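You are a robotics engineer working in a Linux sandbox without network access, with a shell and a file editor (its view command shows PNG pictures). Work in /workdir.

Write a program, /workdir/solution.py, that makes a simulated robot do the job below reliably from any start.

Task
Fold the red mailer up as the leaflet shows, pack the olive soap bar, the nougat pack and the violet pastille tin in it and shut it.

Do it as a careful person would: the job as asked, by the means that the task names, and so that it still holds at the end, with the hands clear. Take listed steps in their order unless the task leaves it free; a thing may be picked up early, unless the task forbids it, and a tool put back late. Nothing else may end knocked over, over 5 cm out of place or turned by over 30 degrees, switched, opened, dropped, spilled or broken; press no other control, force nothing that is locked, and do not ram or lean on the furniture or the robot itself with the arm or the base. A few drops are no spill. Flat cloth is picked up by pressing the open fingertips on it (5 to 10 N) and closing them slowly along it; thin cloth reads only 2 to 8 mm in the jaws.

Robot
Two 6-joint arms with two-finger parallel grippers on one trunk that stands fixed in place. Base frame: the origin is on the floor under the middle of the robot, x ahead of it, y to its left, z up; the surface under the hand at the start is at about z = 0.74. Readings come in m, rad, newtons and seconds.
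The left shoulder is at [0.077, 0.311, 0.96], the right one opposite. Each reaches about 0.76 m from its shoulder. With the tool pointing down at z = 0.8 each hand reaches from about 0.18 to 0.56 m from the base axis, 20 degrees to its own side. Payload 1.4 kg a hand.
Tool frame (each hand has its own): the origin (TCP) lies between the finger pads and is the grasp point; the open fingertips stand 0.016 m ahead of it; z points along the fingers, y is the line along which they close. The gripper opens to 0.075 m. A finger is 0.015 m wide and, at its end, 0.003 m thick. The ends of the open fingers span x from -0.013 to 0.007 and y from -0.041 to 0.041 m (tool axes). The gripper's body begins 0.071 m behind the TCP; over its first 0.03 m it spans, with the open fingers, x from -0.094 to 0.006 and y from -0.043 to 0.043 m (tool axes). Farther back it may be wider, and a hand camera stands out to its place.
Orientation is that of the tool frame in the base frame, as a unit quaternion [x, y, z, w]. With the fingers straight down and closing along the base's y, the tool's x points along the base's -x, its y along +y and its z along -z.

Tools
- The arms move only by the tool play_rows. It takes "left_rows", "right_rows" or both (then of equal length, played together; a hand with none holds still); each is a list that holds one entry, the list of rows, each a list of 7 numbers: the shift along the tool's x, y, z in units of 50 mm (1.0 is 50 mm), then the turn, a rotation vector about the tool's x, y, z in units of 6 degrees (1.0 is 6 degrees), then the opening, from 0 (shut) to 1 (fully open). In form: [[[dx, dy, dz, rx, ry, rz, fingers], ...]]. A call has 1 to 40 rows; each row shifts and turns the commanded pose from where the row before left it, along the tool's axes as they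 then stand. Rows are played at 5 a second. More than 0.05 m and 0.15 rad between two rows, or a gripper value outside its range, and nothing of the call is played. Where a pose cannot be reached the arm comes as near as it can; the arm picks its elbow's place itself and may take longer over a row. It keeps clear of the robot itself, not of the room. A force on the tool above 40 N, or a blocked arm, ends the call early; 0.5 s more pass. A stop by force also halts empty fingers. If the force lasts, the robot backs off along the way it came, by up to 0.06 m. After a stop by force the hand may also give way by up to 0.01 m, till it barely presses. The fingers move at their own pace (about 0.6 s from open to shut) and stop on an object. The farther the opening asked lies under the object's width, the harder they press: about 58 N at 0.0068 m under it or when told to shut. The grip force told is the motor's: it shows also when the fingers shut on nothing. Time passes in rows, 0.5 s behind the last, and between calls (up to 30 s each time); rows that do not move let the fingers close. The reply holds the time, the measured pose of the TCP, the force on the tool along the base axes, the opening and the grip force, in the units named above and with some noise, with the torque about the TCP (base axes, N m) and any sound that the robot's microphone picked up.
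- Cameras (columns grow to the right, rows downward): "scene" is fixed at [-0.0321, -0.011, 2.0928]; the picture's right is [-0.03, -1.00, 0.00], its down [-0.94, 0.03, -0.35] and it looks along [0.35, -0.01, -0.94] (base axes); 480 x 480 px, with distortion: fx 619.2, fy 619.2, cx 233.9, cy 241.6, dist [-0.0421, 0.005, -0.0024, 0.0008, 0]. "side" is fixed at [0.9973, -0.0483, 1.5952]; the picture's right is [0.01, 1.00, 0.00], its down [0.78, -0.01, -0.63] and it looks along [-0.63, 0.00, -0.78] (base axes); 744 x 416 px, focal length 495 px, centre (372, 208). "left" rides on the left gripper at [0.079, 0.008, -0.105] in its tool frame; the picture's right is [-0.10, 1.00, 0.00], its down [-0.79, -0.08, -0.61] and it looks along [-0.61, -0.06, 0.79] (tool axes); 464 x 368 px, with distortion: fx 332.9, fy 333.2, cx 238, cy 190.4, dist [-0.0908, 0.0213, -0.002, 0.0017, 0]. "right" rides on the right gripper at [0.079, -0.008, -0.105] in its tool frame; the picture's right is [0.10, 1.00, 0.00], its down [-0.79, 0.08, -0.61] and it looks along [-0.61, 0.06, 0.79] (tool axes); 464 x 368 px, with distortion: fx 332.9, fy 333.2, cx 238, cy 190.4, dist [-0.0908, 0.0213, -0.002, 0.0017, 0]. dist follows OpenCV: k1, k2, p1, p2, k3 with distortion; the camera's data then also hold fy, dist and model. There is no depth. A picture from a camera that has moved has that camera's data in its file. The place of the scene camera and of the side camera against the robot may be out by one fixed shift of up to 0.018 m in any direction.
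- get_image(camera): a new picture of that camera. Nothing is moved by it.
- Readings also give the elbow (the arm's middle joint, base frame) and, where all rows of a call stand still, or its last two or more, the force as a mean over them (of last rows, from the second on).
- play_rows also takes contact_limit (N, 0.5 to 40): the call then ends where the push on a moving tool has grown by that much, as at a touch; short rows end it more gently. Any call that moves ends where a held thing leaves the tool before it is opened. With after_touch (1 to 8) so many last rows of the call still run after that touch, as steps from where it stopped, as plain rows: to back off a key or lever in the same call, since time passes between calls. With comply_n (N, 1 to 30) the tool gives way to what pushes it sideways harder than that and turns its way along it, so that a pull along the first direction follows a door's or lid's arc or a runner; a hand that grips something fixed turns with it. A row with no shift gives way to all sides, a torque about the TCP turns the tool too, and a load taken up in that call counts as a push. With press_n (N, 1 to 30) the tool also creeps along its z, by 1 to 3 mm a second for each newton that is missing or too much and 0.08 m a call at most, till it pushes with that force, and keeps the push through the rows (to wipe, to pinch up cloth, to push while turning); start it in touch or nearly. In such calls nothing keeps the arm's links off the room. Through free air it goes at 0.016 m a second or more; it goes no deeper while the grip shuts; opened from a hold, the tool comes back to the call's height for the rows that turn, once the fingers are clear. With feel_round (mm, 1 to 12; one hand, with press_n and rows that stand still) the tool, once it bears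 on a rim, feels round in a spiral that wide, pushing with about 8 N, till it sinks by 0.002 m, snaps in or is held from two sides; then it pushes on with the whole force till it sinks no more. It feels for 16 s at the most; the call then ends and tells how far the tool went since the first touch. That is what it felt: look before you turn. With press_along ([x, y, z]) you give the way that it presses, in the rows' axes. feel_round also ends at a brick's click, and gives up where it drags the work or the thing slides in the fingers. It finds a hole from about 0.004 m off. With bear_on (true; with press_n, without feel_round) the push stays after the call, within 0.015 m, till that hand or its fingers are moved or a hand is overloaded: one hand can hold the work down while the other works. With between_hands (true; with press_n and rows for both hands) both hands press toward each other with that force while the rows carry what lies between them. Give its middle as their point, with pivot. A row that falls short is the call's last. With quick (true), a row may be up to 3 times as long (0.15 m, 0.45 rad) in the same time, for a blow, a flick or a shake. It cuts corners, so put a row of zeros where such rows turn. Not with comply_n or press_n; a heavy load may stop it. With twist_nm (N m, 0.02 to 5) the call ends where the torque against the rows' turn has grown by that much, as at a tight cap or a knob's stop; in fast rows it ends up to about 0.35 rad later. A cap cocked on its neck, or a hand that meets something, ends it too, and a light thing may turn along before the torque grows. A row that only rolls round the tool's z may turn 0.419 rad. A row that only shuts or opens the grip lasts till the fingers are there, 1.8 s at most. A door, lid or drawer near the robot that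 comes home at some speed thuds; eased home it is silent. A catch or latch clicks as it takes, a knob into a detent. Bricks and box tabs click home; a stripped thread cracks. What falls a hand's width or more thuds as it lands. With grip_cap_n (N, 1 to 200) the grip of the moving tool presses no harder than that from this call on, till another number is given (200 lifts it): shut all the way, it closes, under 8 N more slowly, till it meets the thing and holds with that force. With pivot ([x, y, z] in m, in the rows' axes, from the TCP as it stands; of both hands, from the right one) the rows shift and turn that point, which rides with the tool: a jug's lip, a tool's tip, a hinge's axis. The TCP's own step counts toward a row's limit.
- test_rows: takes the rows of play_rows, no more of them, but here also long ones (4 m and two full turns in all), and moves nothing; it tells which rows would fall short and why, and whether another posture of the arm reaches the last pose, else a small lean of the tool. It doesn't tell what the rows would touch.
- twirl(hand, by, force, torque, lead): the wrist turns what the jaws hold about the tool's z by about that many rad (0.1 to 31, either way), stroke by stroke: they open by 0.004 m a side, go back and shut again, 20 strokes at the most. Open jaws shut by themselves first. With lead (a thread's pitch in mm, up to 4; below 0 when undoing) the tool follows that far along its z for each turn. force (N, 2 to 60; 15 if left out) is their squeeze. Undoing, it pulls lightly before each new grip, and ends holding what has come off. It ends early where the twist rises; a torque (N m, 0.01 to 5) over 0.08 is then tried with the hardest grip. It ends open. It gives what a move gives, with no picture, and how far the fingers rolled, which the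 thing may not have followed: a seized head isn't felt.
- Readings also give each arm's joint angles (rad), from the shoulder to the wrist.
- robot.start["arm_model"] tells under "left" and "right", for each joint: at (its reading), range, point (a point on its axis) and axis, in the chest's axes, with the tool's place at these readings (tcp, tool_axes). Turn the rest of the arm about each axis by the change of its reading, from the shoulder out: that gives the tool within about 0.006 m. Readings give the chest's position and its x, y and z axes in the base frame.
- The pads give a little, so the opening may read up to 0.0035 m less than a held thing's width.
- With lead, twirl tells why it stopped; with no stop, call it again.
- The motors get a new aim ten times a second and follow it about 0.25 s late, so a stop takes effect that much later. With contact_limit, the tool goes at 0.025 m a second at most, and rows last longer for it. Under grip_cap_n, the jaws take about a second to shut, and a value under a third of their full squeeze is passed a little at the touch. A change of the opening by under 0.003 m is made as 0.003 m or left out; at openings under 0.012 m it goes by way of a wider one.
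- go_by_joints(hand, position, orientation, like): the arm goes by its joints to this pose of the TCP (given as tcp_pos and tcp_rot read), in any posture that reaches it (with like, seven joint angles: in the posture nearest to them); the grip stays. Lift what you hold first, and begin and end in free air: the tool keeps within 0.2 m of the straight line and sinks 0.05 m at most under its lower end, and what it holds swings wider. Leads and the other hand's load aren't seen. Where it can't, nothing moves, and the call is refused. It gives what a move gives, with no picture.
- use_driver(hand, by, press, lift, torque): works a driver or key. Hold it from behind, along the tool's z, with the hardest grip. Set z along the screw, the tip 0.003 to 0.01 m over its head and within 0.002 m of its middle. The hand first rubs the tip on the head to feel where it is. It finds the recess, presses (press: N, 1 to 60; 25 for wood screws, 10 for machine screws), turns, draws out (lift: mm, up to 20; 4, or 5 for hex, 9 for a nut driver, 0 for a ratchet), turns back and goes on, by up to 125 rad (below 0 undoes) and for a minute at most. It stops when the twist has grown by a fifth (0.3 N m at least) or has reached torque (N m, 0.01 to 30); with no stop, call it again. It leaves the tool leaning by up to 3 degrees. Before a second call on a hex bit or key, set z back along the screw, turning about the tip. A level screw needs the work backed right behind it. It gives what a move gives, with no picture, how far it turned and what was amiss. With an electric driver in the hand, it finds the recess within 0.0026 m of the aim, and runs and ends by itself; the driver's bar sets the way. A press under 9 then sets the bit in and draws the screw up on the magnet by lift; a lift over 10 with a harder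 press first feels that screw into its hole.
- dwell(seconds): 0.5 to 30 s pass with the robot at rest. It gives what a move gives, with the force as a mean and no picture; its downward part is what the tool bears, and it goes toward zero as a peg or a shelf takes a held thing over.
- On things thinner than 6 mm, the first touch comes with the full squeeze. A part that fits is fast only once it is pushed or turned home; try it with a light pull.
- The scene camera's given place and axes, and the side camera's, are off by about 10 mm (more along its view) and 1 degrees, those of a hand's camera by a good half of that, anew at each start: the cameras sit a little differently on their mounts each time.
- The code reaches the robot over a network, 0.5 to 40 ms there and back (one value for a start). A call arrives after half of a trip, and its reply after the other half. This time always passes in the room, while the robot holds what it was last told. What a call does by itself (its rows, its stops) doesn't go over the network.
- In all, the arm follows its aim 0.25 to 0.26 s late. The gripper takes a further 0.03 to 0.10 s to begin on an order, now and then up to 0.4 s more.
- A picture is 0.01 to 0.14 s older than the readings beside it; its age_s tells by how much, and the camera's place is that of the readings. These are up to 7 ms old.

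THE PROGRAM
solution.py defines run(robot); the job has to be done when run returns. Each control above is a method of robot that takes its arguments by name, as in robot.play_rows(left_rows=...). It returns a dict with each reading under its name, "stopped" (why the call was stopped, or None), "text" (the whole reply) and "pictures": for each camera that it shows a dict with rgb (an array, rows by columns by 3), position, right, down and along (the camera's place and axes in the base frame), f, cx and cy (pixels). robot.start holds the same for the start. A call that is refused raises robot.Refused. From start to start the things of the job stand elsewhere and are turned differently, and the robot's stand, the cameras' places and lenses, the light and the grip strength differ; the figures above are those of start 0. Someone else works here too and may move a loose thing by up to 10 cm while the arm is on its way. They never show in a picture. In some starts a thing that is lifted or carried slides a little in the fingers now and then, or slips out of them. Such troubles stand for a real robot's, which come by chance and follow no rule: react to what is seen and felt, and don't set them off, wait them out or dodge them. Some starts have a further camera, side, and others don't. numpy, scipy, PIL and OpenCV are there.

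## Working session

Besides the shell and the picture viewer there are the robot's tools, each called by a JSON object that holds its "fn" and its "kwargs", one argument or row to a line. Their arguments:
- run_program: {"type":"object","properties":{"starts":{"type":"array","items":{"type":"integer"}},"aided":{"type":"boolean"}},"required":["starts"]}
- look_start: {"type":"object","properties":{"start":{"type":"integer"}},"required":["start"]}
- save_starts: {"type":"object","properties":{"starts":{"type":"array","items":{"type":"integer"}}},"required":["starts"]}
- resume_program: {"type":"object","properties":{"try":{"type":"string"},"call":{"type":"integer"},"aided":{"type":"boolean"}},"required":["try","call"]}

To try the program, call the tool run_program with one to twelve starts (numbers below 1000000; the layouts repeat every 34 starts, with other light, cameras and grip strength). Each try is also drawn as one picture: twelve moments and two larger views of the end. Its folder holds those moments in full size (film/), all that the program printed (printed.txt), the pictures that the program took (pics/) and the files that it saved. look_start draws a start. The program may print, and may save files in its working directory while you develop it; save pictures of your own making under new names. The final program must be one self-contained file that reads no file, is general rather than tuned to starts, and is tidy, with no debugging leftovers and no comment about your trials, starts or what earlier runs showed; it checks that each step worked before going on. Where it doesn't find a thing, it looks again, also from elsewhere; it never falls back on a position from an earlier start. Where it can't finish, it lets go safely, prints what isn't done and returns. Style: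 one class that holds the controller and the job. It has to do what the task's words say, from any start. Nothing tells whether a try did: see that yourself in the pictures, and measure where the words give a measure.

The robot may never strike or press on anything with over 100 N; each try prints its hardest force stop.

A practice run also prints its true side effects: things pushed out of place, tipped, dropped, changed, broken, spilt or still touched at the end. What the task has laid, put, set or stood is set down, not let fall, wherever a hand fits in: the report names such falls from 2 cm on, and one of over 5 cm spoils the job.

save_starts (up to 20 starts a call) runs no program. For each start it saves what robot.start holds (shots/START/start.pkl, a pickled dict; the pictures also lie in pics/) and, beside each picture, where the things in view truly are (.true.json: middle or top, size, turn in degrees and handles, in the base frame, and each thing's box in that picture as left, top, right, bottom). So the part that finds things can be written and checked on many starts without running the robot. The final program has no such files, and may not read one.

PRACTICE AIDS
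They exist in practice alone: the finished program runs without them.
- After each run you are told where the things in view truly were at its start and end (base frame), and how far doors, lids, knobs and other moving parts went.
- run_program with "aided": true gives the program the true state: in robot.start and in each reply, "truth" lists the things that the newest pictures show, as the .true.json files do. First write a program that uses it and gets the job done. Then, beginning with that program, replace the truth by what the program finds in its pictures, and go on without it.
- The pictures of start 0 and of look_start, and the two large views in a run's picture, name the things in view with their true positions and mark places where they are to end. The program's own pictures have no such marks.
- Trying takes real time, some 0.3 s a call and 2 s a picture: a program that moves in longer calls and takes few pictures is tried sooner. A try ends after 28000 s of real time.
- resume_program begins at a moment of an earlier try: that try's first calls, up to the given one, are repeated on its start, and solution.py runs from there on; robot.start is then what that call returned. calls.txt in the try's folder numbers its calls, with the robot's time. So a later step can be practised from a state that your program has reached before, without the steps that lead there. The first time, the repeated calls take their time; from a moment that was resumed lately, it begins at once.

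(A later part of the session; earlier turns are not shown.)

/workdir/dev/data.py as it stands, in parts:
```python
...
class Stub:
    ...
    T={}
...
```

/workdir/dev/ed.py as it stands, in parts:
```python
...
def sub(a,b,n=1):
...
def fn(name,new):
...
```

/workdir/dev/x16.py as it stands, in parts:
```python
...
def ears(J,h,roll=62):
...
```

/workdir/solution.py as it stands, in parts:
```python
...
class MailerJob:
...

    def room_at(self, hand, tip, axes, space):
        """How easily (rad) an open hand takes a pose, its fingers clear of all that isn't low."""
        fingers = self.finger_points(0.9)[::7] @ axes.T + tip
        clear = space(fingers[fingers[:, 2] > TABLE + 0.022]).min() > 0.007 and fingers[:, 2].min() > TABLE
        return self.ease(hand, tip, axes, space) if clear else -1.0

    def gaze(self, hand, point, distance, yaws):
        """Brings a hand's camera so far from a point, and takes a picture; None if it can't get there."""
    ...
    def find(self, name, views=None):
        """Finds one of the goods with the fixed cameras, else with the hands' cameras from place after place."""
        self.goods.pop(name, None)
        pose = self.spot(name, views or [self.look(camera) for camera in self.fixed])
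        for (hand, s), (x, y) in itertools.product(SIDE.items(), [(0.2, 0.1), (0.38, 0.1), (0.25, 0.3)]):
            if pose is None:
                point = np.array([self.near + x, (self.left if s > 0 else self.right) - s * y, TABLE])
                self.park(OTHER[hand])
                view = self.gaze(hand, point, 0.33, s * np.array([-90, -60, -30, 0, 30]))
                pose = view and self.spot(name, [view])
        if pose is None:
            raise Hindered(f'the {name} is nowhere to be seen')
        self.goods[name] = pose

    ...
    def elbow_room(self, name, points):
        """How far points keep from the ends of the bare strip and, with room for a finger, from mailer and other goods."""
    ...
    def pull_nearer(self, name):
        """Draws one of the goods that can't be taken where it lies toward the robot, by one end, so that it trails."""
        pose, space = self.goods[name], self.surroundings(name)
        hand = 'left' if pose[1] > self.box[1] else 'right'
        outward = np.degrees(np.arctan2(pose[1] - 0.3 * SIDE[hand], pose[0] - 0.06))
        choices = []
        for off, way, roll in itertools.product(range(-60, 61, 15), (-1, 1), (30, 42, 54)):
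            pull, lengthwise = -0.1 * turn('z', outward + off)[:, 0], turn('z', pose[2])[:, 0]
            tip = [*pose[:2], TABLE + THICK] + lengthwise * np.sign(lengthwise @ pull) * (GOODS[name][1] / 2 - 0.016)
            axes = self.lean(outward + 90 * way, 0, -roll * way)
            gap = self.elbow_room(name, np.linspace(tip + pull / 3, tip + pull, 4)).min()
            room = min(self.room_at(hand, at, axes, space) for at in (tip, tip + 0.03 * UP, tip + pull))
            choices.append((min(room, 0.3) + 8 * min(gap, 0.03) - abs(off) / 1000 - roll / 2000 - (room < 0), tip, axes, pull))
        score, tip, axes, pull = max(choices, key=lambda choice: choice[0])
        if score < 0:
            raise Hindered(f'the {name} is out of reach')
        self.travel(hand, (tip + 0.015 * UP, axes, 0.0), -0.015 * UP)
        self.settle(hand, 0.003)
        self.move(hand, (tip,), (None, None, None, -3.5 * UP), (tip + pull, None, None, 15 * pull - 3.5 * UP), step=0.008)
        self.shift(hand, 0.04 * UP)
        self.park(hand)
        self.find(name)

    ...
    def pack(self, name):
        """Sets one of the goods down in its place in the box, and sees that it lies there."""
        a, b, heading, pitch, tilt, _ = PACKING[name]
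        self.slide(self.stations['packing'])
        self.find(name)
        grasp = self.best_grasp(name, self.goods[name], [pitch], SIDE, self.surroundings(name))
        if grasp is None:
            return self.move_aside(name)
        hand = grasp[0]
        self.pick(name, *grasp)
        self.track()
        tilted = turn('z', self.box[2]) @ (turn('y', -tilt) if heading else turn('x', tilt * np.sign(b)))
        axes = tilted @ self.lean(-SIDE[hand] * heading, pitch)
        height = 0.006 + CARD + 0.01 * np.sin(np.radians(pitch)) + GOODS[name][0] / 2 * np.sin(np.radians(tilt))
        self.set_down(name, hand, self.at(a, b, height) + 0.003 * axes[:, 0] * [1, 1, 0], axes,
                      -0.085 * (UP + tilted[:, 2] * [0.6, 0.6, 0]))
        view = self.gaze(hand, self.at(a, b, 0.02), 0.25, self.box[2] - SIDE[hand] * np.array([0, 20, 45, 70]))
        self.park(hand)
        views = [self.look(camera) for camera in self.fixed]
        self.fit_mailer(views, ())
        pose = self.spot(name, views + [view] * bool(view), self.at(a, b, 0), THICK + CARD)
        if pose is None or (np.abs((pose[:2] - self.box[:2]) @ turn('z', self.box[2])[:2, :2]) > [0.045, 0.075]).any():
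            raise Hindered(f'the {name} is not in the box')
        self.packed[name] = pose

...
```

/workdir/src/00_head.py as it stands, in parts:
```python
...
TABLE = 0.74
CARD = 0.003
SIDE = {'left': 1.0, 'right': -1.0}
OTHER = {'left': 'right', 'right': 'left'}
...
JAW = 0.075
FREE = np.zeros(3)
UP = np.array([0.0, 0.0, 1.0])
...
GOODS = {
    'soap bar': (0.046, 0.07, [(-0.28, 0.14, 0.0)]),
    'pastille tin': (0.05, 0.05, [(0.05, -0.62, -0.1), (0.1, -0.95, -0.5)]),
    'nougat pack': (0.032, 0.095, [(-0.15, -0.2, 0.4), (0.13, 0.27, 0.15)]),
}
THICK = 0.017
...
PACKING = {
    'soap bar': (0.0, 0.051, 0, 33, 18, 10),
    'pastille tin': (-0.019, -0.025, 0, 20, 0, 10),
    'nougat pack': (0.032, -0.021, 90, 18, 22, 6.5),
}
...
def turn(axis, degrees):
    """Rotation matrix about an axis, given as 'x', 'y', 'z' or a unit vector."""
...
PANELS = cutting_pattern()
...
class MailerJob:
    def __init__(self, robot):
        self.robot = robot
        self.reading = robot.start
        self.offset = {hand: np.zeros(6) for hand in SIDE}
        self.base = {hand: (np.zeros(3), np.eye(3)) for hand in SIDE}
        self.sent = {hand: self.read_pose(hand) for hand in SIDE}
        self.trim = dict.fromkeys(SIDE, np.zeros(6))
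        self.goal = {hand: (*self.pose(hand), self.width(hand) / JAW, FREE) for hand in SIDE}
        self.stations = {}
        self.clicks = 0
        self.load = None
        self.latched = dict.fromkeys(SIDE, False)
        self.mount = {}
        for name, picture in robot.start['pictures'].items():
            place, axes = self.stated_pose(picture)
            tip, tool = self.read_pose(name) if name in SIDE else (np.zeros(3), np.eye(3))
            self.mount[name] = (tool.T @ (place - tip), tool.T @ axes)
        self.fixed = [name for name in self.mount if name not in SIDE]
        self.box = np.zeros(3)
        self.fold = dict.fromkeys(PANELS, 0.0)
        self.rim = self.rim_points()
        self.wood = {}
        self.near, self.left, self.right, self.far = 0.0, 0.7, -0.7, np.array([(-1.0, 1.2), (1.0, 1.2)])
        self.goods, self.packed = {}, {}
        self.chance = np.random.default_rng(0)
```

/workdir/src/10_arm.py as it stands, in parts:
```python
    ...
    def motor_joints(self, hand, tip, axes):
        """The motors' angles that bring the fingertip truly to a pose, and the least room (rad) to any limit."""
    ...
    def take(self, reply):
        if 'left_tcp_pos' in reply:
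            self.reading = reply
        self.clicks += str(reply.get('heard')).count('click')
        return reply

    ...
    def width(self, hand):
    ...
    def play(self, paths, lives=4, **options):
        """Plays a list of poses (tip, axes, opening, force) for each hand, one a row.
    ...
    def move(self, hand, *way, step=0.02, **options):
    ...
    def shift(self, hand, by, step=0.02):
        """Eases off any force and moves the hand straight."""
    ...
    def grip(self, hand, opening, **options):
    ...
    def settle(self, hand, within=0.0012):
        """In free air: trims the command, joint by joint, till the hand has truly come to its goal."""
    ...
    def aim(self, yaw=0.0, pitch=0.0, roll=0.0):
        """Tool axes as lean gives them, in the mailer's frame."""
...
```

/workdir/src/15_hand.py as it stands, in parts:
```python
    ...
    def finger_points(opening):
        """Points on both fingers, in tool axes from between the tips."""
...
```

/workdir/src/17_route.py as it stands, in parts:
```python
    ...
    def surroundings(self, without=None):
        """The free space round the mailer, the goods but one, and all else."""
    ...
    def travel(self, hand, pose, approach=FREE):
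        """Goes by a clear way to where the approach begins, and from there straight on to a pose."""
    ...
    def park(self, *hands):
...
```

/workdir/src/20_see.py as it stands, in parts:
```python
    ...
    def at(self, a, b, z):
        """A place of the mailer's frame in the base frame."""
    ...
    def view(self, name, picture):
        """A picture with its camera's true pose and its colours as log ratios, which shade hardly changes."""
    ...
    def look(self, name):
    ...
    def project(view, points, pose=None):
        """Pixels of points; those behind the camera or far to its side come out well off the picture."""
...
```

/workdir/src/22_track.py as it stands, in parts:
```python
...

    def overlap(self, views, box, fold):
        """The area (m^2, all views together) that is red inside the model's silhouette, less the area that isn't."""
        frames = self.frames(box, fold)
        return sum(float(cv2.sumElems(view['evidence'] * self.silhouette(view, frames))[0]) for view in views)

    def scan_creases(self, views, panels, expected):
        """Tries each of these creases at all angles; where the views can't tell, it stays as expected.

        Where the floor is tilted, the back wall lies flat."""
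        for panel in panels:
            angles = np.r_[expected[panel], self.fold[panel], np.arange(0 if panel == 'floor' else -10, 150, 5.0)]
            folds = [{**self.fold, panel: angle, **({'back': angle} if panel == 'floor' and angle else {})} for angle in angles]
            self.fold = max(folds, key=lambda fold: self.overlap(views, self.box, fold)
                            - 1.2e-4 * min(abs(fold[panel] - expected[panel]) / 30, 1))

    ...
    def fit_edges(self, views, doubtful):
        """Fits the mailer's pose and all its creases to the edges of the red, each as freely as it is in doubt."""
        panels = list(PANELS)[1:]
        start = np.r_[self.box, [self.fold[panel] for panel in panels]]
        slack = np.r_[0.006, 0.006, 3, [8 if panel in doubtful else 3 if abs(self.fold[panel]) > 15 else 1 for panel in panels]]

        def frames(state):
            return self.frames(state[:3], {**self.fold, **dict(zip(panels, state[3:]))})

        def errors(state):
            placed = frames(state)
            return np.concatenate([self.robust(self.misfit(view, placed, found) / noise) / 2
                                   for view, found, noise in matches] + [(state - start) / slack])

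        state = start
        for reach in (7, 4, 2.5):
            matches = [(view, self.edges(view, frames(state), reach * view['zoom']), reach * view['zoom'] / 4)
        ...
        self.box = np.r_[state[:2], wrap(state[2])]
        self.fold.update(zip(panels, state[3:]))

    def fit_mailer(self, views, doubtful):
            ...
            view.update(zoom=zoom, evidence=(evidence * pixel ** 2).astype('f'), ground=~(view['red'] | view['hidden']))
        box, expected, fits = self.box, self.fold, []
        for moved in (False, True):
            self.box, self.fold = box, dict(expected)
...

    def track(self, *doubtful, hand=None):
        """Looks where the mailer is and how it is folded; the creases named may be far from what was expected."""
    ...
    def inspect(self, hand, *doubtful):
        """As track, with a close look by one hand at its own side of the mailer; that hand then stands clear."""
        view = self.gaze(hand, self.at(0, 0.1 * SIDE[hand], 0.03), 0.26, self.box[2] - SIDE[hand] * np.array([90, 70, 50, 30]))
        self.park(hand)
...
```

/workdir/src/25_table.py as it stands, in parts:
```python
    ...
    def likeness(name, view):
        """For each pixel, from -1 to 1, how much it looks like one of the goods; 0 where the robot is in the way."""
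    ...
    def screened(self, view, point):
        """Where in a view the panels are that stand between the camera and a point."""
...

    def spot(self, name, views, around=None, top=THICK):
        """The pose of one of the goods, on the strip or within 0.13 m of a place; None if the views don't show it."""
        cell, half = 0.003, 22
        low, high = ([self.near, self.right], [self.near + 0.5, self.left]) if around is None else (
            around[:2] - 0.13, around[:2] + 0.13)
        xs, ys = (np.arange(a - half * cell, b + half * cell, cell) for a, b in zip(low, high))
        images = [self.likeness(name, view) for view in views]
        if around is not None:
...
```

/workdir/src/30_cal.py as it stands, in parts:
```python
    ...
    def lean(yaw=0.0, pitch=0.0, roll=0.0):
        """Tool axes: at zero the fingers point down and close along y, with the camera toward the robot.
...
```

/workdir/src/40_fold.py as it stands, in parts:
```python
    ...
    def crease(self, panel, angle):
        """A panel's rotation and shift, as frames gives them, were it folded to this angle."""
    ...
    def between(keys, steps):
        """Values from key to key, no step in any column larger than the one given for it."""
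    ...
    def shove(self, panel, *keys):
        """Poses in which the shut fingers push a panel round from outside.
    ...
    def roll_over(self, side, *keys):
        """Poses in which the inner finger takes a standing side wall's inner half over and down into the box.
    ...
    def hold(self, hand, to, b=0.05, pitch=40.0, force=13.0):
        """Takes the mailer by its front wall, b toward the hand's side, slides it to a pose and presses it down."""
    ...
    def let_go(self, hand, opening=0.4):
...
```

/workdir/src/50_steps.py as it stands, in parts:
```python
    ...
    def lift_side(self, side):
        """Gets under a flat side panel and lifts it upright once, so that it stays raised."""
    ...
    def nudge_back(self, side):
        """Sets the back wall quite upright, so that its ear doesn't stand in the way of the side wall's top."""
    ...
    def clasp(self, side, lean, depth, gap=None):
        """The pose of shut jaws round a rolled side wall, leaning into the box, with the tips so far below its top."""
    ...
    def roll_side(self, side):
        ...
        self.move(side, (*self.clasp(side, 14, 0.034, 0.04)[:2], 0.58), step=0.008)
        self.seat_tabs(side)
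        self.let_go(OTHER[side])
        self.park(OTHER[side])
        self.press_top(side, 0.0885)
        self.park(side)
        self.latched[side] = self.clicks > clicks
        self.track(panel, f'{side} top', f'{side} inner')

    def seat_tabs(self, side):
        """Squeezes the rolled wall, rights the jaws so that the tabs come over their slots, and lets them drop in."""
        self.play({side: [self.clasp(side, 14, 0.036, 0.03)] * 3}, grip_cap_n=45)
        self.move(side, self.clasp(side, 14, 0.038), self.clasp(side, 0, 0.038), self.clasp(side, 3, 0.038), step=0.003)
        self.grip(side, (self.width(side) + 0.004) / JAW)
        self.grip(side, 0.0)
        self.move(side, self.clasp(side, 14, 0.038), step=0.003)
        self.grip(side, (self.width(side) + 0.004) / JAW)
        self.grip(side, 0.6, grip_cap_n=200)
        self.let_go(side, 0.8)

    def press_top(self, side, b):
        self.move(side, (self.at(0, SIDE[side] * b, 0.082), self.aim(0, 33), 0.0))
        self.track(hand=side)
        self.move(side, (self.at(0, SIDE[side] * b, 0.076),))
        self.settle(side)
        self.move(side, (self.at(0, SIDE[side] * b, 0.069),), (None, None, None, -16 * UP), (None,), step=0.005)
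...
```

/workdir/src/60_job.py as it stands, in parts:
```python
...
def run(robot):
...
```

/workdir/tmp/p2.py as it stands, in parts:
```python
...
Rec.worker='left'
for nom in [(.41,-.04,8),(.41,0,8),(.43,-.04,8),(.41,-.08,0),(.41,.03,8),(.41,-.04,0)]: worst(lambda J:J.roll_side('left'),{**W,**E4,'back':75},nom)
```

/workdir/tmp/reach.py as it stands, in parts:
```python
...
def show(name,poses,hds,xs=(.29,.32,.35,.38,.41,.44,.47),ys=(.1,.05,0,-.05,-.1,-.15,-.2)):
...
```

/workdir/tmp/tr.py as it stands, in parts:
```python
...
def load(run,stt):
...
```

```bash
cd /workdir && cat > tmp/e.py <<'EOF'
exec(open('dev/ed.py').read())
fn('roll_side','''    def stand_side(self, side):
        """Poses in which a hand stands a raised side panel upright and rolls its inner half over the ears."""
        s, panel, start = SIDE[side], f'{side} outer', self.fold[f'{side} outer'] - 14
        keys = [(0, 0.034, 0, 20, 2), (30, 0.034, 0.5, 20, 3.5), (60, 0.034, 0.76, 18, 3), (90, 0.036, 0.7, 10, 3),
                (120, 0.042, 0.68, -4, 3), (150, 0.05, 0.58, -14, 2)]
        if self.fold[f'{side} top'] + self.fold[f'{side} inner'] < 45:
            return self.shove(panel, (start, 0, 0.2 * s, 0, 33, -52 * s), (60, 0, 0.197 * s, 0, 33, -42 * s),
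                              (90, 0, 0.197 * s, 0, 33, -20 * s)) + self.roll_over(side, *keys)
        path = []
        for angle, roll in self.between([(np.clip(start, 25, 70), 42), (75, 34), (94, 20)], [4, 4]):
            frame, origin = self.crease(panel, angle)
            axes = self.aim(0, 33, -s * roll)
            path.append((origin + frame @ [0, s * 0.136, -CARD / 2] - s * 0.95 * JAW / 2 * axes[:, 1], axes, 0.95, FREE))
        return path + self.roll_over(side, (105, 0.044, 0.8, 8, 1), *keys[-2:])

    def roll_side(self, side):
        """Rolls a side panel up and over the ears, and works its tabs into the floor's slots."""
        panels = [f'{side} {part}' for part in ('outer', 'top', 'inner')]
        self.hold(OTHER[side], self.stations[f'{side} wall'])
        if self.fold[panels[0]] < 15:
            self.lift_side(side)
        if not any(self.latched.values()):
            self.nudge_back(side)
        path = self.stand_side(side)
        self.travel(side, path[0], 0.04 * path[0][1][:, 2])
        self.play({side: path})
        self.fold.update(dict.fromkeys(panels, 90))
        self.move(side, (*self.clasp(side, 14, 0.034, 0.04)[:2], 0.58), step=0.008)
        self.seat_tabs(side)
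        self.let_go(OTHER[side])
        self.park(OTHER[side])
        self.track(*panels, hand=side)
        if self.fold[panels[0]] > 80:
            self.press_top(side)
        self.park(side)
        self.track(*panels)
''')
fn('seat_tabs','''    def seat_tabs(self, side):
        """Squeezes the rolled wall, so that its tabs come over their slots, and rocks the jaws to work them in."""
        self.seating = side
        self.play({side: [self.clasp(side, 14, 0.036, 0.03)] * 3}, grip_cap_n=45)
        self.move(side, self.clasp(side, 14, 0.038))
        for _ in range(3):
            self.grip(side, (self.width(side) + 0.005) / JAW)
            self.move(side, (*self.clasp(side, 2, 0.036)[:2], 0.013 / JAW, FREE), step=0.003)
            self.grip(side, 0.0)
            self.move(side, (*self.clasp(side, 14, 0.036)[:3], -7 * UP), step=0.003)
            if self.latched[side]:
                break
        self.grip(side, (self.width(side) + 0.005) / JAW)
        self.move(side, (None, None, 0.6, FREE), (None,), grip_cap_n=200)
        self.let_go(side, 0.8)
''')
fn('press_top','''    def press_top(self, side):
        """Presses the top of a rolled wall home."""
        b = SIDE[side] * 0.0875
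        self.move(side, (self.at(0, b, 0.076), self.aim(0, 33), 0.0))
        self.settle(side)
        self.move(side, (self.at(0, b, 0.069),), (None, None, None, -16 * UP), (None,), step=0.005)
        self.shift(side, 0.05 * UP)
''')
sub("""        self.clicks += str(reply.get('heard')).count('click')
""","""        if self.seating and 'click' in str(reply.get('heard')):
            self.latched[self.seating] = True
""")
sub("        self.clicks = 0\n","        self.seating = None\n")
sub("""        self.park(side)
        self.track(*panels)
""","""        self.park(side)
        self.track(*panels)
""")
sub("""        panels = list(PANELS)[1:]
        start = np.r_[self.box, [self.fold[panel] for panel in panels]]
""","""        panels = [panel for panel in PANELS if panel != 'floor' and panel not in self.locked_creases()]
        most = [90 if panel in ('front', 'back') or 'outer' in panel else 180 for panel in panels]
        start = np.r_[self.box, [self.fold[panel] for panel in panels]]
""")
sub("dict(zip(panels, state[3:]))})","dict(zip(panels, np.minimum(state[3:], most)))})")
sub("self.fold.update(zip(panels, state[3:]))","self.fold.update(zip(panels, np.minimum(state[3:], most)))")
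sub("""            angles = np.r_[expected[panel], self.fold[panel], np.arange(0 if panel == 'floor' else -10, 150, 5.0)]
""","""            most = 90 if panel in ('floor', 'front', 'back') or 'outer' in panel else 145
            angles = np.r_[expected[panel], self.fold[panel], np.arange(0 if panel == 'floor' else -10, most + 1, 5.0)]
""")
sub("""        box, expected, fits = self.box, self.fold, []
""","""        locked = self.locked_creases()
        box, expected, fits = self.box, {**self.fold, **locked}, []
        doubtful = [panel for panel in doubtful if panel not in locked]
""")
sub("""    def overlap(self, views, box, fold):""","""    def locked_creases(self):
        \"\"\"The creases that the walls whose tabs have clicked home keep square.\"\"\"
        parts = ('outer', 'top', 'inner', 'front ear', 'back ear')
        return {f'{side} {part}': 90.0 for side in SIDE if self.latched[side] for part in parts}

    def overlap(self, views, box, fold):""")
fn('gaze','''    def gaze(self, hand, point, distances, yaws):
        """Has a hand's camera look down at a point as steeply as may be, and takes a picture; None if it can't."""
        space, choices = self.surroundings(), []
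        for distance, yaw, pitch in itertools.product(distances, yaws, (-20, -10, 0, 10, 20)):
            axes = self.lean(yaw, pitch)
            ray = axes @ [-0.42, 0, 0.91]
            tip = point - distance * ray - axes @ self.mount[hand][0]
            room = min(self.room_at(hand, tip, axes, space), 10 * (space(tip) - 0.02), 0.2)
            choices.append((room - ray[2] - distance / 2 - 9 * (room < 0.05), tip, axes))
        score, tip, axes = max(choices, key=lambda choice: choice[0])
        if score < 0:
            return None
        self.travel(hand, (tip, axes, 1.0))
        return self.look(hand)
''')
sub("self.gaze(hand, point, 0.33, s *","self.gaze(hand, point, [0.33], s *")
sub("0.03), 0.26, self.box","0.03), [0.26], self.box")
sub("self.at(a, b, 0.02), 0.25, self.box[2] - SIDE[hand] * np.array([0, 20, 45, 70]))","self.at(a, b, 0.02), [0.25, 0.3, 0.36], self.box[2] - SIDE[hand] * np.array([0, 30, 60, 90]))")
sub("'soap bar': (0.0, 0.051, 0, 33, 18, 10)","'soap bar': (0.003, 0.046, 0, 33, 18, 10)")
sub("(-0.019, -0.025, 0, 20, 0, 10)","(-0.017, -0.03, 0, 20, 0, 10)")
sub("(0.032, -0.021, 90, 18, 22, 6.5)","(0.032, -0.027, 90, 18, 22, 6.5)")
EOF
python3 tmp/e.py; cat > dev/off.py <<'EOF'
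# offline job in the state that a run saved: J=state('070_start18','26')
exec(open('/workdir/dev/data.py').read())
def state(run,tag):
    d=sorted(glob.glob('runs/*'+run))[-1]; s=pickle.load(open(d+'/states.pkl','rb'))[tag]
    J=MailerJob(Stub(int(run.split('start')[1])%34)); J.__dict__.update(s['d']); J.dir=d; return J
def views(J,lo,hi):
    out=[]
    for v in pickle.load(open(J.dir+'/views.pkl','rb')):
        if lo<=v['n']<=hi:
            p=v['pic']; rj,w=J.read_joints,J.width; J.read_joints=lambda h:p['joints'][h]; J.width=lambda h:p['width'][h]
            out.append(dict(J.view(v['name'],p),n=v['n'],T=v['T'])); del J.read_joints,J.width
    return out
EOF
cat > tmp/t.py <<'EOF'
exec(open('/workdir/dev/off.py').read())
J=state('070_start18','26'); J.box=J.stations['packing']; name='soap bar'; self=J
print(J.goods,J.near,J.left,J.right,J.far[::20,1])
J.goods[name]=np.array([.739,.255,36.])
pose, space = self.goods[name], self.surroundings(name); hand='left'
outward = np.degrees(np.arctan2(pose[1] - 0.3 * SIDE[hand], pose[0] - 0.06))
for off,way,roll in itertools.product((-30,0),(-1,1),(30,42,54,62)):
    pull, lengthwise = -0.1 * turn('z', outward + off)[:, 0], turn('z', pose[2])[:, 0]
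    tip = [*pose[:2], TABLE + THICK] + lengthwise * np.sign(lengthwise @ pull) * (GOODS[name][1] / 2 - 0.016)
    axes = self.lean(outward + 90 * way, 0, -roll * way)
    gap = self.elbow_room(name, np.linspace(tip + pull / 3, tip + pull, 4)).min()
    print(off,way,roll,round(gap,3),[round(float(self.room_at(hand, at, axes, space)),2) for at in (tip, tip + 0.03 * UP, tip + pull)],round(float(self.motor_joints(hand,tip,axes)[1]),2),np.round(self.motor_joints(hand,tip,axes)[0],2))
EOF
python3 tmp/t.py
```

```text
{'soap bar': array([ 0.7380201 ,  0.25542112, 37.18783606]), 'pastille tin': array([0.59680517, 0.35138792, 6.62302713]), 'nougat pack': array([  0.69158351,  -0.24852789, 143.79172923])} 0.3760000000000003 0.400000000000001 -0.2879999999999996 [0.996 0.916 0.86  0.86  0.86  0.86  0.856 0.856 0.996]
-30 -1 30 0.023 [-1.0, -0.39, -1.0] -0.34 [ 0.16  1.38  0.55  0.68  1.59 -1.48]
-30 -1 42 0.023 [-1.0, 0.43, -1.0] 0.43 [ 0.16  1.23  0.98  0.19  1.61 -1.49]
-30 -1 54 0.023 [-1.0, 0.31, -1.0] 0.56 [ 0.17  1.18  1.28 -0.26  1.63 -1.5 ]
-30 -1 62 0.023 [-1.0, -0.07, -1.0] 0.55 [ 0.17  1.2   1.39 -0.53  1.64 -1.51]
-30 1 30 0.023 [-1.0, -0.35, -1.0] -0.3 [0.   1.38 0.55 0.68 1.51 1.53]
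-30 1 42 0.023 [-1.0, 0.45, -1.0] 0.45 [-0.    1.23  1.    0.18  1.5   1.53]
-30 1 54 0.023 [-1.0, 0.52, -1.0] 0.52 [-0.01  1.18  1.3  -0.27  1.49  1.54]
-30 1 62 0.023 [-1.0, 0.4, -1.0] 0.51 [-0.01  1.2   1.4  -0.54  1.48  1.55]
0 -1 30 0.06 [-1.0, -0.39, -1.0] -0.34 [ 0.16  1.38  0.55  0.68  1.59 -1.48]
0 -1 42 0.06 [-1.0, 0.43, -1.0] 0.43 [ 0.16  1.23  0.98  0.19  1.61 -1.49]
0 -1 54 0.06 [-1.0, 0.31, -1.0] 0.56 [ 0.17  1.18  1.28 -0.26  1.63 -1.5 ]
0 -1 62 0.06 [-1.0, -0.07, -1.0] 0.55 [ 0.17  1.2   1.39 -0.53  1.64 -1.51]
0 1 30 0.06 [-1.0, -0.35, -1.0] -0.3 [0.   1.38 0.55 0.68 1.51 1.53]
0 1 42 0.06 [-1.0, 0.45, -1.0] 0.45 [-0.    1.23  1.    0.18  1.5   1.53]
0 1 54 0.06 [-1.0, 0.52, -1.0] 0.52 [-0.01  1.18  1.3  -0.27  1.49  1.54]
0 1 62 0.06 [-1.0, 0.4, -1.0] 0.51 [-0.01  1.2   1.4  -0.54  1.48  1.55]
```

```bash
cd /workdir && cat > tmp/e.py <<'EOF'
exec(open('dev/ed.py').read())
sub('''    def room_at(self, hand, tip, axes, space):
        """How easily (rad) an open hand takes a pose, its fingers clear of all that isn't low."""
        fingers = self.finger_points(0.9)''','''    def room_at(self, hand, tip, axes, space, opening=0.9):
        """How easily (rad) a hand takes a pose, its fingers clear of all that isn't low."""
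        fingers = self.finger_points(opening)''')
sub("self.room_at(hand, at, axes, space) for at in (tip, tip + 0.03","self.room_at(hand, at, axes, space, 0.0) for at in (tip, tip + 0.03")
EOF
python3 tmp/e.py; python3 dev/mk.py full 070_start6 16
```

```text
resume 070_start6 call 333
```

{"fn": "resume_program", "kwargs": {
  "try": "070_start6",
  "call": 333,
  "aided": true
}}

```text
start 6: the program ran to its end; ended at 866 s after 114 calls; force stops 0; side effects: none; picture: runs/073_start6/film.png
truly, at the start (base frame, m): red mailer middle [0.417, -0.08, 0.741], turned -90.0 degrees; olive soap bar middle [0.566, 0.16, 0.748], turned -23.0 degrees; red mailer inside top [0.421, -0.08, 0.743], turned -90.0 degrees; nougat pack middle [0.536, -0.344, 0.748], turned -64.0 degrees; violet pastille tin middle [0.382, 0.238, 0.748], turned -32.0 degrees; red mailer right front ear middle [0.333, -0.194, 0.741], turned to -0.0 degrees (shut 90.0, open 0.0); red mailer front wall middle [0.332, -0.08, 0.741], turned to 0.0 degrees (shut 90.0, open 0.0); red mailer left front ear middle [0.333, 0.034, 0.741], turned to -0.0 degrees (shut 90.0, open 0.0); red mailer right outer wall middle [0.417, -0.205, 0.741], turned to -0.0 degrees (shut 90.0, open 0.0); red mailer right wall top middle [0.417, -0.24, 0.741], turned to 0.0 degrees (shut 90.0, open 0.0); red mailer left wall top middle [0.417, 0.08, 0.741], turned to 0.0 degrees (shut 90.0, open 0.0); red mailer left inner wall middle [0.417, 0.114, 0.741], turned to 0.0 degrees (shut 90.0, open 0.0); red mailer left outer wall middle [0.417, 0.045, 0.741], turned to -0.0 degrees (shut 90.0, open 0.0); red mailer right inner wall middle [0.417, -0.274, 0.741], turned to 0.0 degrees (shut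 90.0, open 0.0); red mailer right back ear middle [0.501, -0.194, 0.741], turned to 0.0 degrees (shut 90.0, open 0.0); red mailer back wall middle [0.503, -0.08, 0.741], turned to -0.0 degrees (shut 90.0, open 0.0)
truly, at the end (base frame, m): red mailer middle [0.379, -0.009, 0.741], turned -97.0 degrees; olive soap bar middle [0.383, 0.039, 0.751], turned -99.0 degrees; red mailer inside top [0.383, -0.01, 0.743], turned -97.0 degrees; nougat pack middle [0.536, -0.344, 0.748], turned -64.0 degrees; violet pastille tin middle [0.292, 0.246, 0.749], turned -77.0 degrees; red mailer tuck flap middle [0.436, -0.016, 0.937], turned to 0.0 degrees (shut 90.0, open 0.0); red mailer right lid wing middle [0.421, -0.12, 0.857], turned to 1.3 degrees (shut 90.0, open 0.0); red mailer lid middle [0.434, -0.016, 0.857], turned to -0.6 degrees (shut 90.0, open 0.0); red mailer right wall top middle [0.368, -0.099, 0.804], turned to 92.8 degrees (shut 90.0, open 0.0); red mailer right inner wall middle [0.368, -0.095, 0.773], turned to 86.5 degrees (shut 90.0, open 0.0); red mailer right outer wall middle [0.367, -0.102, 0.773], turned to 89.6 degrees (shut 90.0, open 0.0); red mailer back wall middle [0.433, -0.016, 0.773], turned to 89.4 degrees (shut 90.0, open 0.0); red mailer front wall middle [0.326, -0.002, 0.773], turned to 90.1 degrees (shut 90.0, open 0.0); red mailer left lid wing middle [0.448, 0.088, 0.857], turned to 0.1 degrees (shut 90.0, open 0.0); red mailer left wall top middle [0.39, 0.08, 0.805], turned to 84.5 degrees (shut 90.0, open 0.0); red mailer left inner wall middle [0.39, 0.077, 0.774], turned to 94.8 degrees (shut 90.0, open 0.0)
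truly, parts that move: red mailer right front ear turns from 90 (shut) to 0 (open) degrees: -0 at the start, -16.1 to 137.3 on the way, 89.5 at the end; red mailer front wall turns from 90 (shut) to 0 (open) degrees: 0 at the start, -3.4 to 143.9 on the way, 90.1 at the end; red mailer left front ear turns from 90 (shut) to 0 (open) degrees: -0 at the start, -16.1 to 136.2 on the way, 89.5 at the end; red mailer right outer wall turns from 90 (shut) to 0 (open) degrees: -0 at the start, -0 to 90.4 on the way, 89.6 at the end; red mailer right wall top turns from 90 (shut) to 0 (open) degrees: 0 at the start, 0 to 94.1 on the way, 92.8 at the end; red mailer left wall top turns from 90 (shut) to 0 (open) degrees: 0 at the start, -0.1 to 98.2 on the way, 84.5 at the end; red mailer left inner wall turns from 90 (shut) to 0 (open) degrees: 0 at the start, 0 to 119.8 on the way, 94.8 at the end; red mailer left outer wall turns from 90 (shut) to 0 (open) degrees: -0 at the start, -0 to 90.4 on the way, 89.6 at the end
While packing the soap bar: the soap bar is not in the box
While packing the soap bar: the soap bar is nowhere to be seen
While packing the soap bar: the soap bar is nowhere to be seen
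While packing the soap bar: the soap bar is nowhere to be seen
```

```bash
cd /workdir; dev/lg | cut -c1-700
```

```text
== 073_start6
#333 16 packing soap bar | = B(439 -19 8) LT=84/90 LI=95/90 | = B(380 -12 -7) d(10 -2 1) | = B(380 -12 -7) | = B(380 -12 -7) | o soap unseen ssl
#367 !! While packing the soap bar: the soap bar is not in the box | = B(381 -12 -7) 
#373 17 packing soap bar | o soap unseen ss | o soap unseen l | o soap unseen l | o soap unseen l | o soap unseen r | o soap unseen r | o soap unseen r
#388 !! While packing the soap bar: the soap bar is nowhere to be seen | ~ UNREACH right [.373 -.0766 1.021] -.1076 [.5694 .586 .8222 1.644 1.638 .5643] | ~ UNREACH right [.3899 -.0677 1.02] -.02902 [.5686 .5836 .8294 1.565 1.645 .5654] | = B(382 -12 -6) e(1 -1 1)
#396 18 packing soap bar | = B(380 -11 -7) | = B(379 -10 -6) d(9 0 2) | o soap unseen ss | o soap unseen l | o soap unseen l | o soap unseen l | o soap unseen r | o soap unseen r | o soap unseen r
#422 !! While packing the soap bar: the soap bar is nowhere to be seen | ~ UNREACH right [.3732 -.0775 1.019] -.08153 [.5684 .5682 .8581 1.617 1.638 .5543] | ~ UNREACH right [.3913 -.0694 1.021] -.004069 [.5629 .5653 .8567 1.54 1.638 .5359] | = B(379 -10 -6) 
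#430 19 packing soap bar | o soap unseen ss | o soap unseen l | o soap unseen l | o soap unseen l | o soap unseen r | o soap unseen r | o soap unseen r
#445 !! While packing the soap bar: the soap bar is nowhere to be seen | ABORT mishaps | clock 865.7 real 276 cpu 24
```

```bash
cd /workdir; cat > tmp/t.py <<'EOF'
exec(open('/workdir/dev/off.py').read())
J=state('073_start6','17'); vs=views(J,360,367); print([(v['n'],v['name']) for v in vs])
ims=[]
for v in vs[:3]:
    l=J.likeness('soap bar',v); sc=J.screened(v,J.at(.003,.046,.02))
    a=v['rgb'][:,:,::-1].copy(); b=np.dstack([sc*255,np.maximum(l,0)*255,np.maximum(-l,0)*120]).astype('u1')
    px=J.project(v,J.at(0,.046,.02)); print(v['name'],px,v['colour'][int(px[1]),int(px[0])],v['rgb'][int(px[1]),int(px[0])])
    ims.append(np.vstack([cv2.resize(x,(500,400)) for x in (a,b)]))
cv2.imwrite('tmp/m.png',np.hstack(ims))
EOF
python3 tmp/t.py
```

```text
[(364, 'left'), (366, 'scene'), (367, 'side')]
left [244.73967486 107.87243281] [-0.18139495  0.11718342 -0.1522193 ] [102  97  56]
scene [193.62542614 205.87506573] [ 0.890468   -0.14073512 -1.2858007 ] [127  37  27]
side [392.29776707 249.25556095] [-0.18337032  0.11828431 -0.1656332 ] [97 89 50]
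```

View /workdir/tmp/m.png

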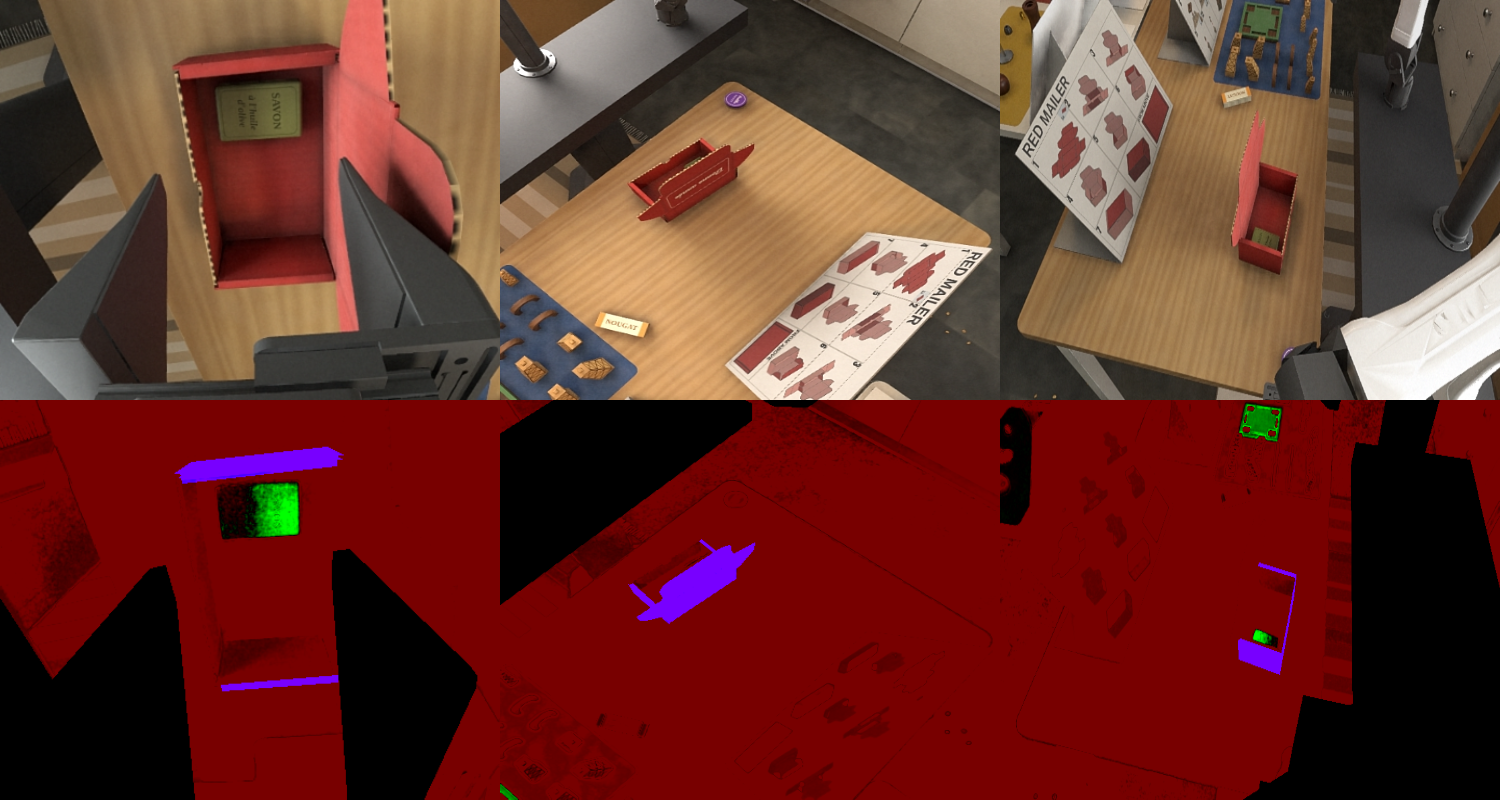

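```bash
cd /workdir && cat > tmp/e.py <<'EOF'
exec(open('dev/ed.py').read())
fn('likeness','''    def likeness(name, view, inside):
        """For each pixel, from -1 to 1, how much it looks like one of the goods; 0 where the robot is in the way.

        Inside the box no table shows, and the red card tints the goods."""
        def distance(colours):
            return np.min([np.linalg.norm((view['colour'] - colour) * [1, 0.8, 0.15], axis=-1) for colour in colours], axis=0)

        tints = np.outer(range(1 + 2 * inside), [0.1, -0.02, -0.3])
        others = [(0.61, -0.26, -0.5), (0.9, -0.15, -1.3)] if inside else [
            (0, 0, 0), (0, 0, -0.6), (0.3, -0.13, -0.3), (0.61, -0.26, -0.5), (-0.24, -0.38, -0.8), (-0.23, -0.35, 0.5),
            (-0.55, -0.9, -0.7)]
        mine = distance([colour + tint for colour in GOODS[name][2] for tint in tints])
        rest = distance(others + [GOODS[other][2][0] + tint for other in GOODS if other != name for tint in tints])
        return np.clip(2 * (rest - mine) / (rest + mine), -1, 1) * ~view['hidden']
''')
sub('''    def spot(self, name, views, around=None, top=THICK):
        """The pose of one of the goods, on the strip or within 0.13 m of a place; None if the views don't show it."""
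        cell, half = 0.003, 22
''','''    def mouth(self, view):
        """Where in a view the open top of the box is."""
        corners = np.array([self.at(a * 0.051, b * 0.084, 0.064) for a, b in ((1, 1), (1, -1), (-1, -1), (-1, 1))])
        return cv2.fillConvexPoly(np.zeros(view['red'].shape, 'u1'), np.round(self.project(view, corners)).astype('i'), 1) > 0

    def spot(self, name, views, around=None, inside=False):
        """The pose of one of the goods: on the strip, within 0.13 m of a place, or in the box; None if it doesn't show."""
        cell, half, top = 0.003, 22, THICK + CARD * inside
''')
sub("images = [self.likeness(name, view) for view in views]","images = [self.likeness(name, view, inside) * (self.mouth(view) if inside else 1) for view in views]")
EOF
python3 tmp/e.py; grep -n "staticmethod" -A1 src/25_table.py; cat > tmp/t.py <<'EOF'
exec(open('/workdir/dev/off.py').read())
J=state('073_start6','17'); vs=views(J,360,367)
t=vs[0]['T']['soap bar']; print(t['centre'],t['yaw']+90)
for n in GOODS:
    for V in (vs[:1],vs): print(n,len(V),J.spot(n,V,J.box,True))
for d in sorted(glob.glob('runs/05[38]_start6')): print(d,[os.path.basename(f) for f in sorted(glob.glob(d+'/pics/*.png'))][-40:])
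EOF
python3 tmp/t.py; grep -h "slipped\|left the tool" runs/06[6-9]_start14/log.txt | cut -c1-200; grep -h -i "soap" runs/066_start14/log.txt | cut -c1-200
```

```text
49:    @staticmethod
50-    def outline(name, pose, top=THICK):
[0.385, 0.036, 0.751] -9.0
#46 ~ STOP stopped in row 6 (right hand): the held thing left the tool; the commanded pose is now the measured one []
#46 !! While moving the soap bar aside: stopped in row 6 (right hand): the held thing left the tool; the commanded pose is now the measured one
#30 > 2 finding soap bar
#36 > 5 moving soap bar aside
#40 o soap r e(-4 0 0)
#46 !! While moving the soap bar aside: stopped in row 6 (right hand): the held thing left the tool; the commanded pose is now the measured oneTraceback (most recent call last):
  File "/workdir/tmp/t.py", line 5, in <module>
    for V in (vs[:1],vs): print(n,len(V),J.spot(n,V,J.box,True))
                                         ~~~~~~^^^^^^^^^^^^^^^^
  File "src", line 901, in spot
TypeError: MailerJob.likeness() takes 3 positional arguments but 4 were given
```

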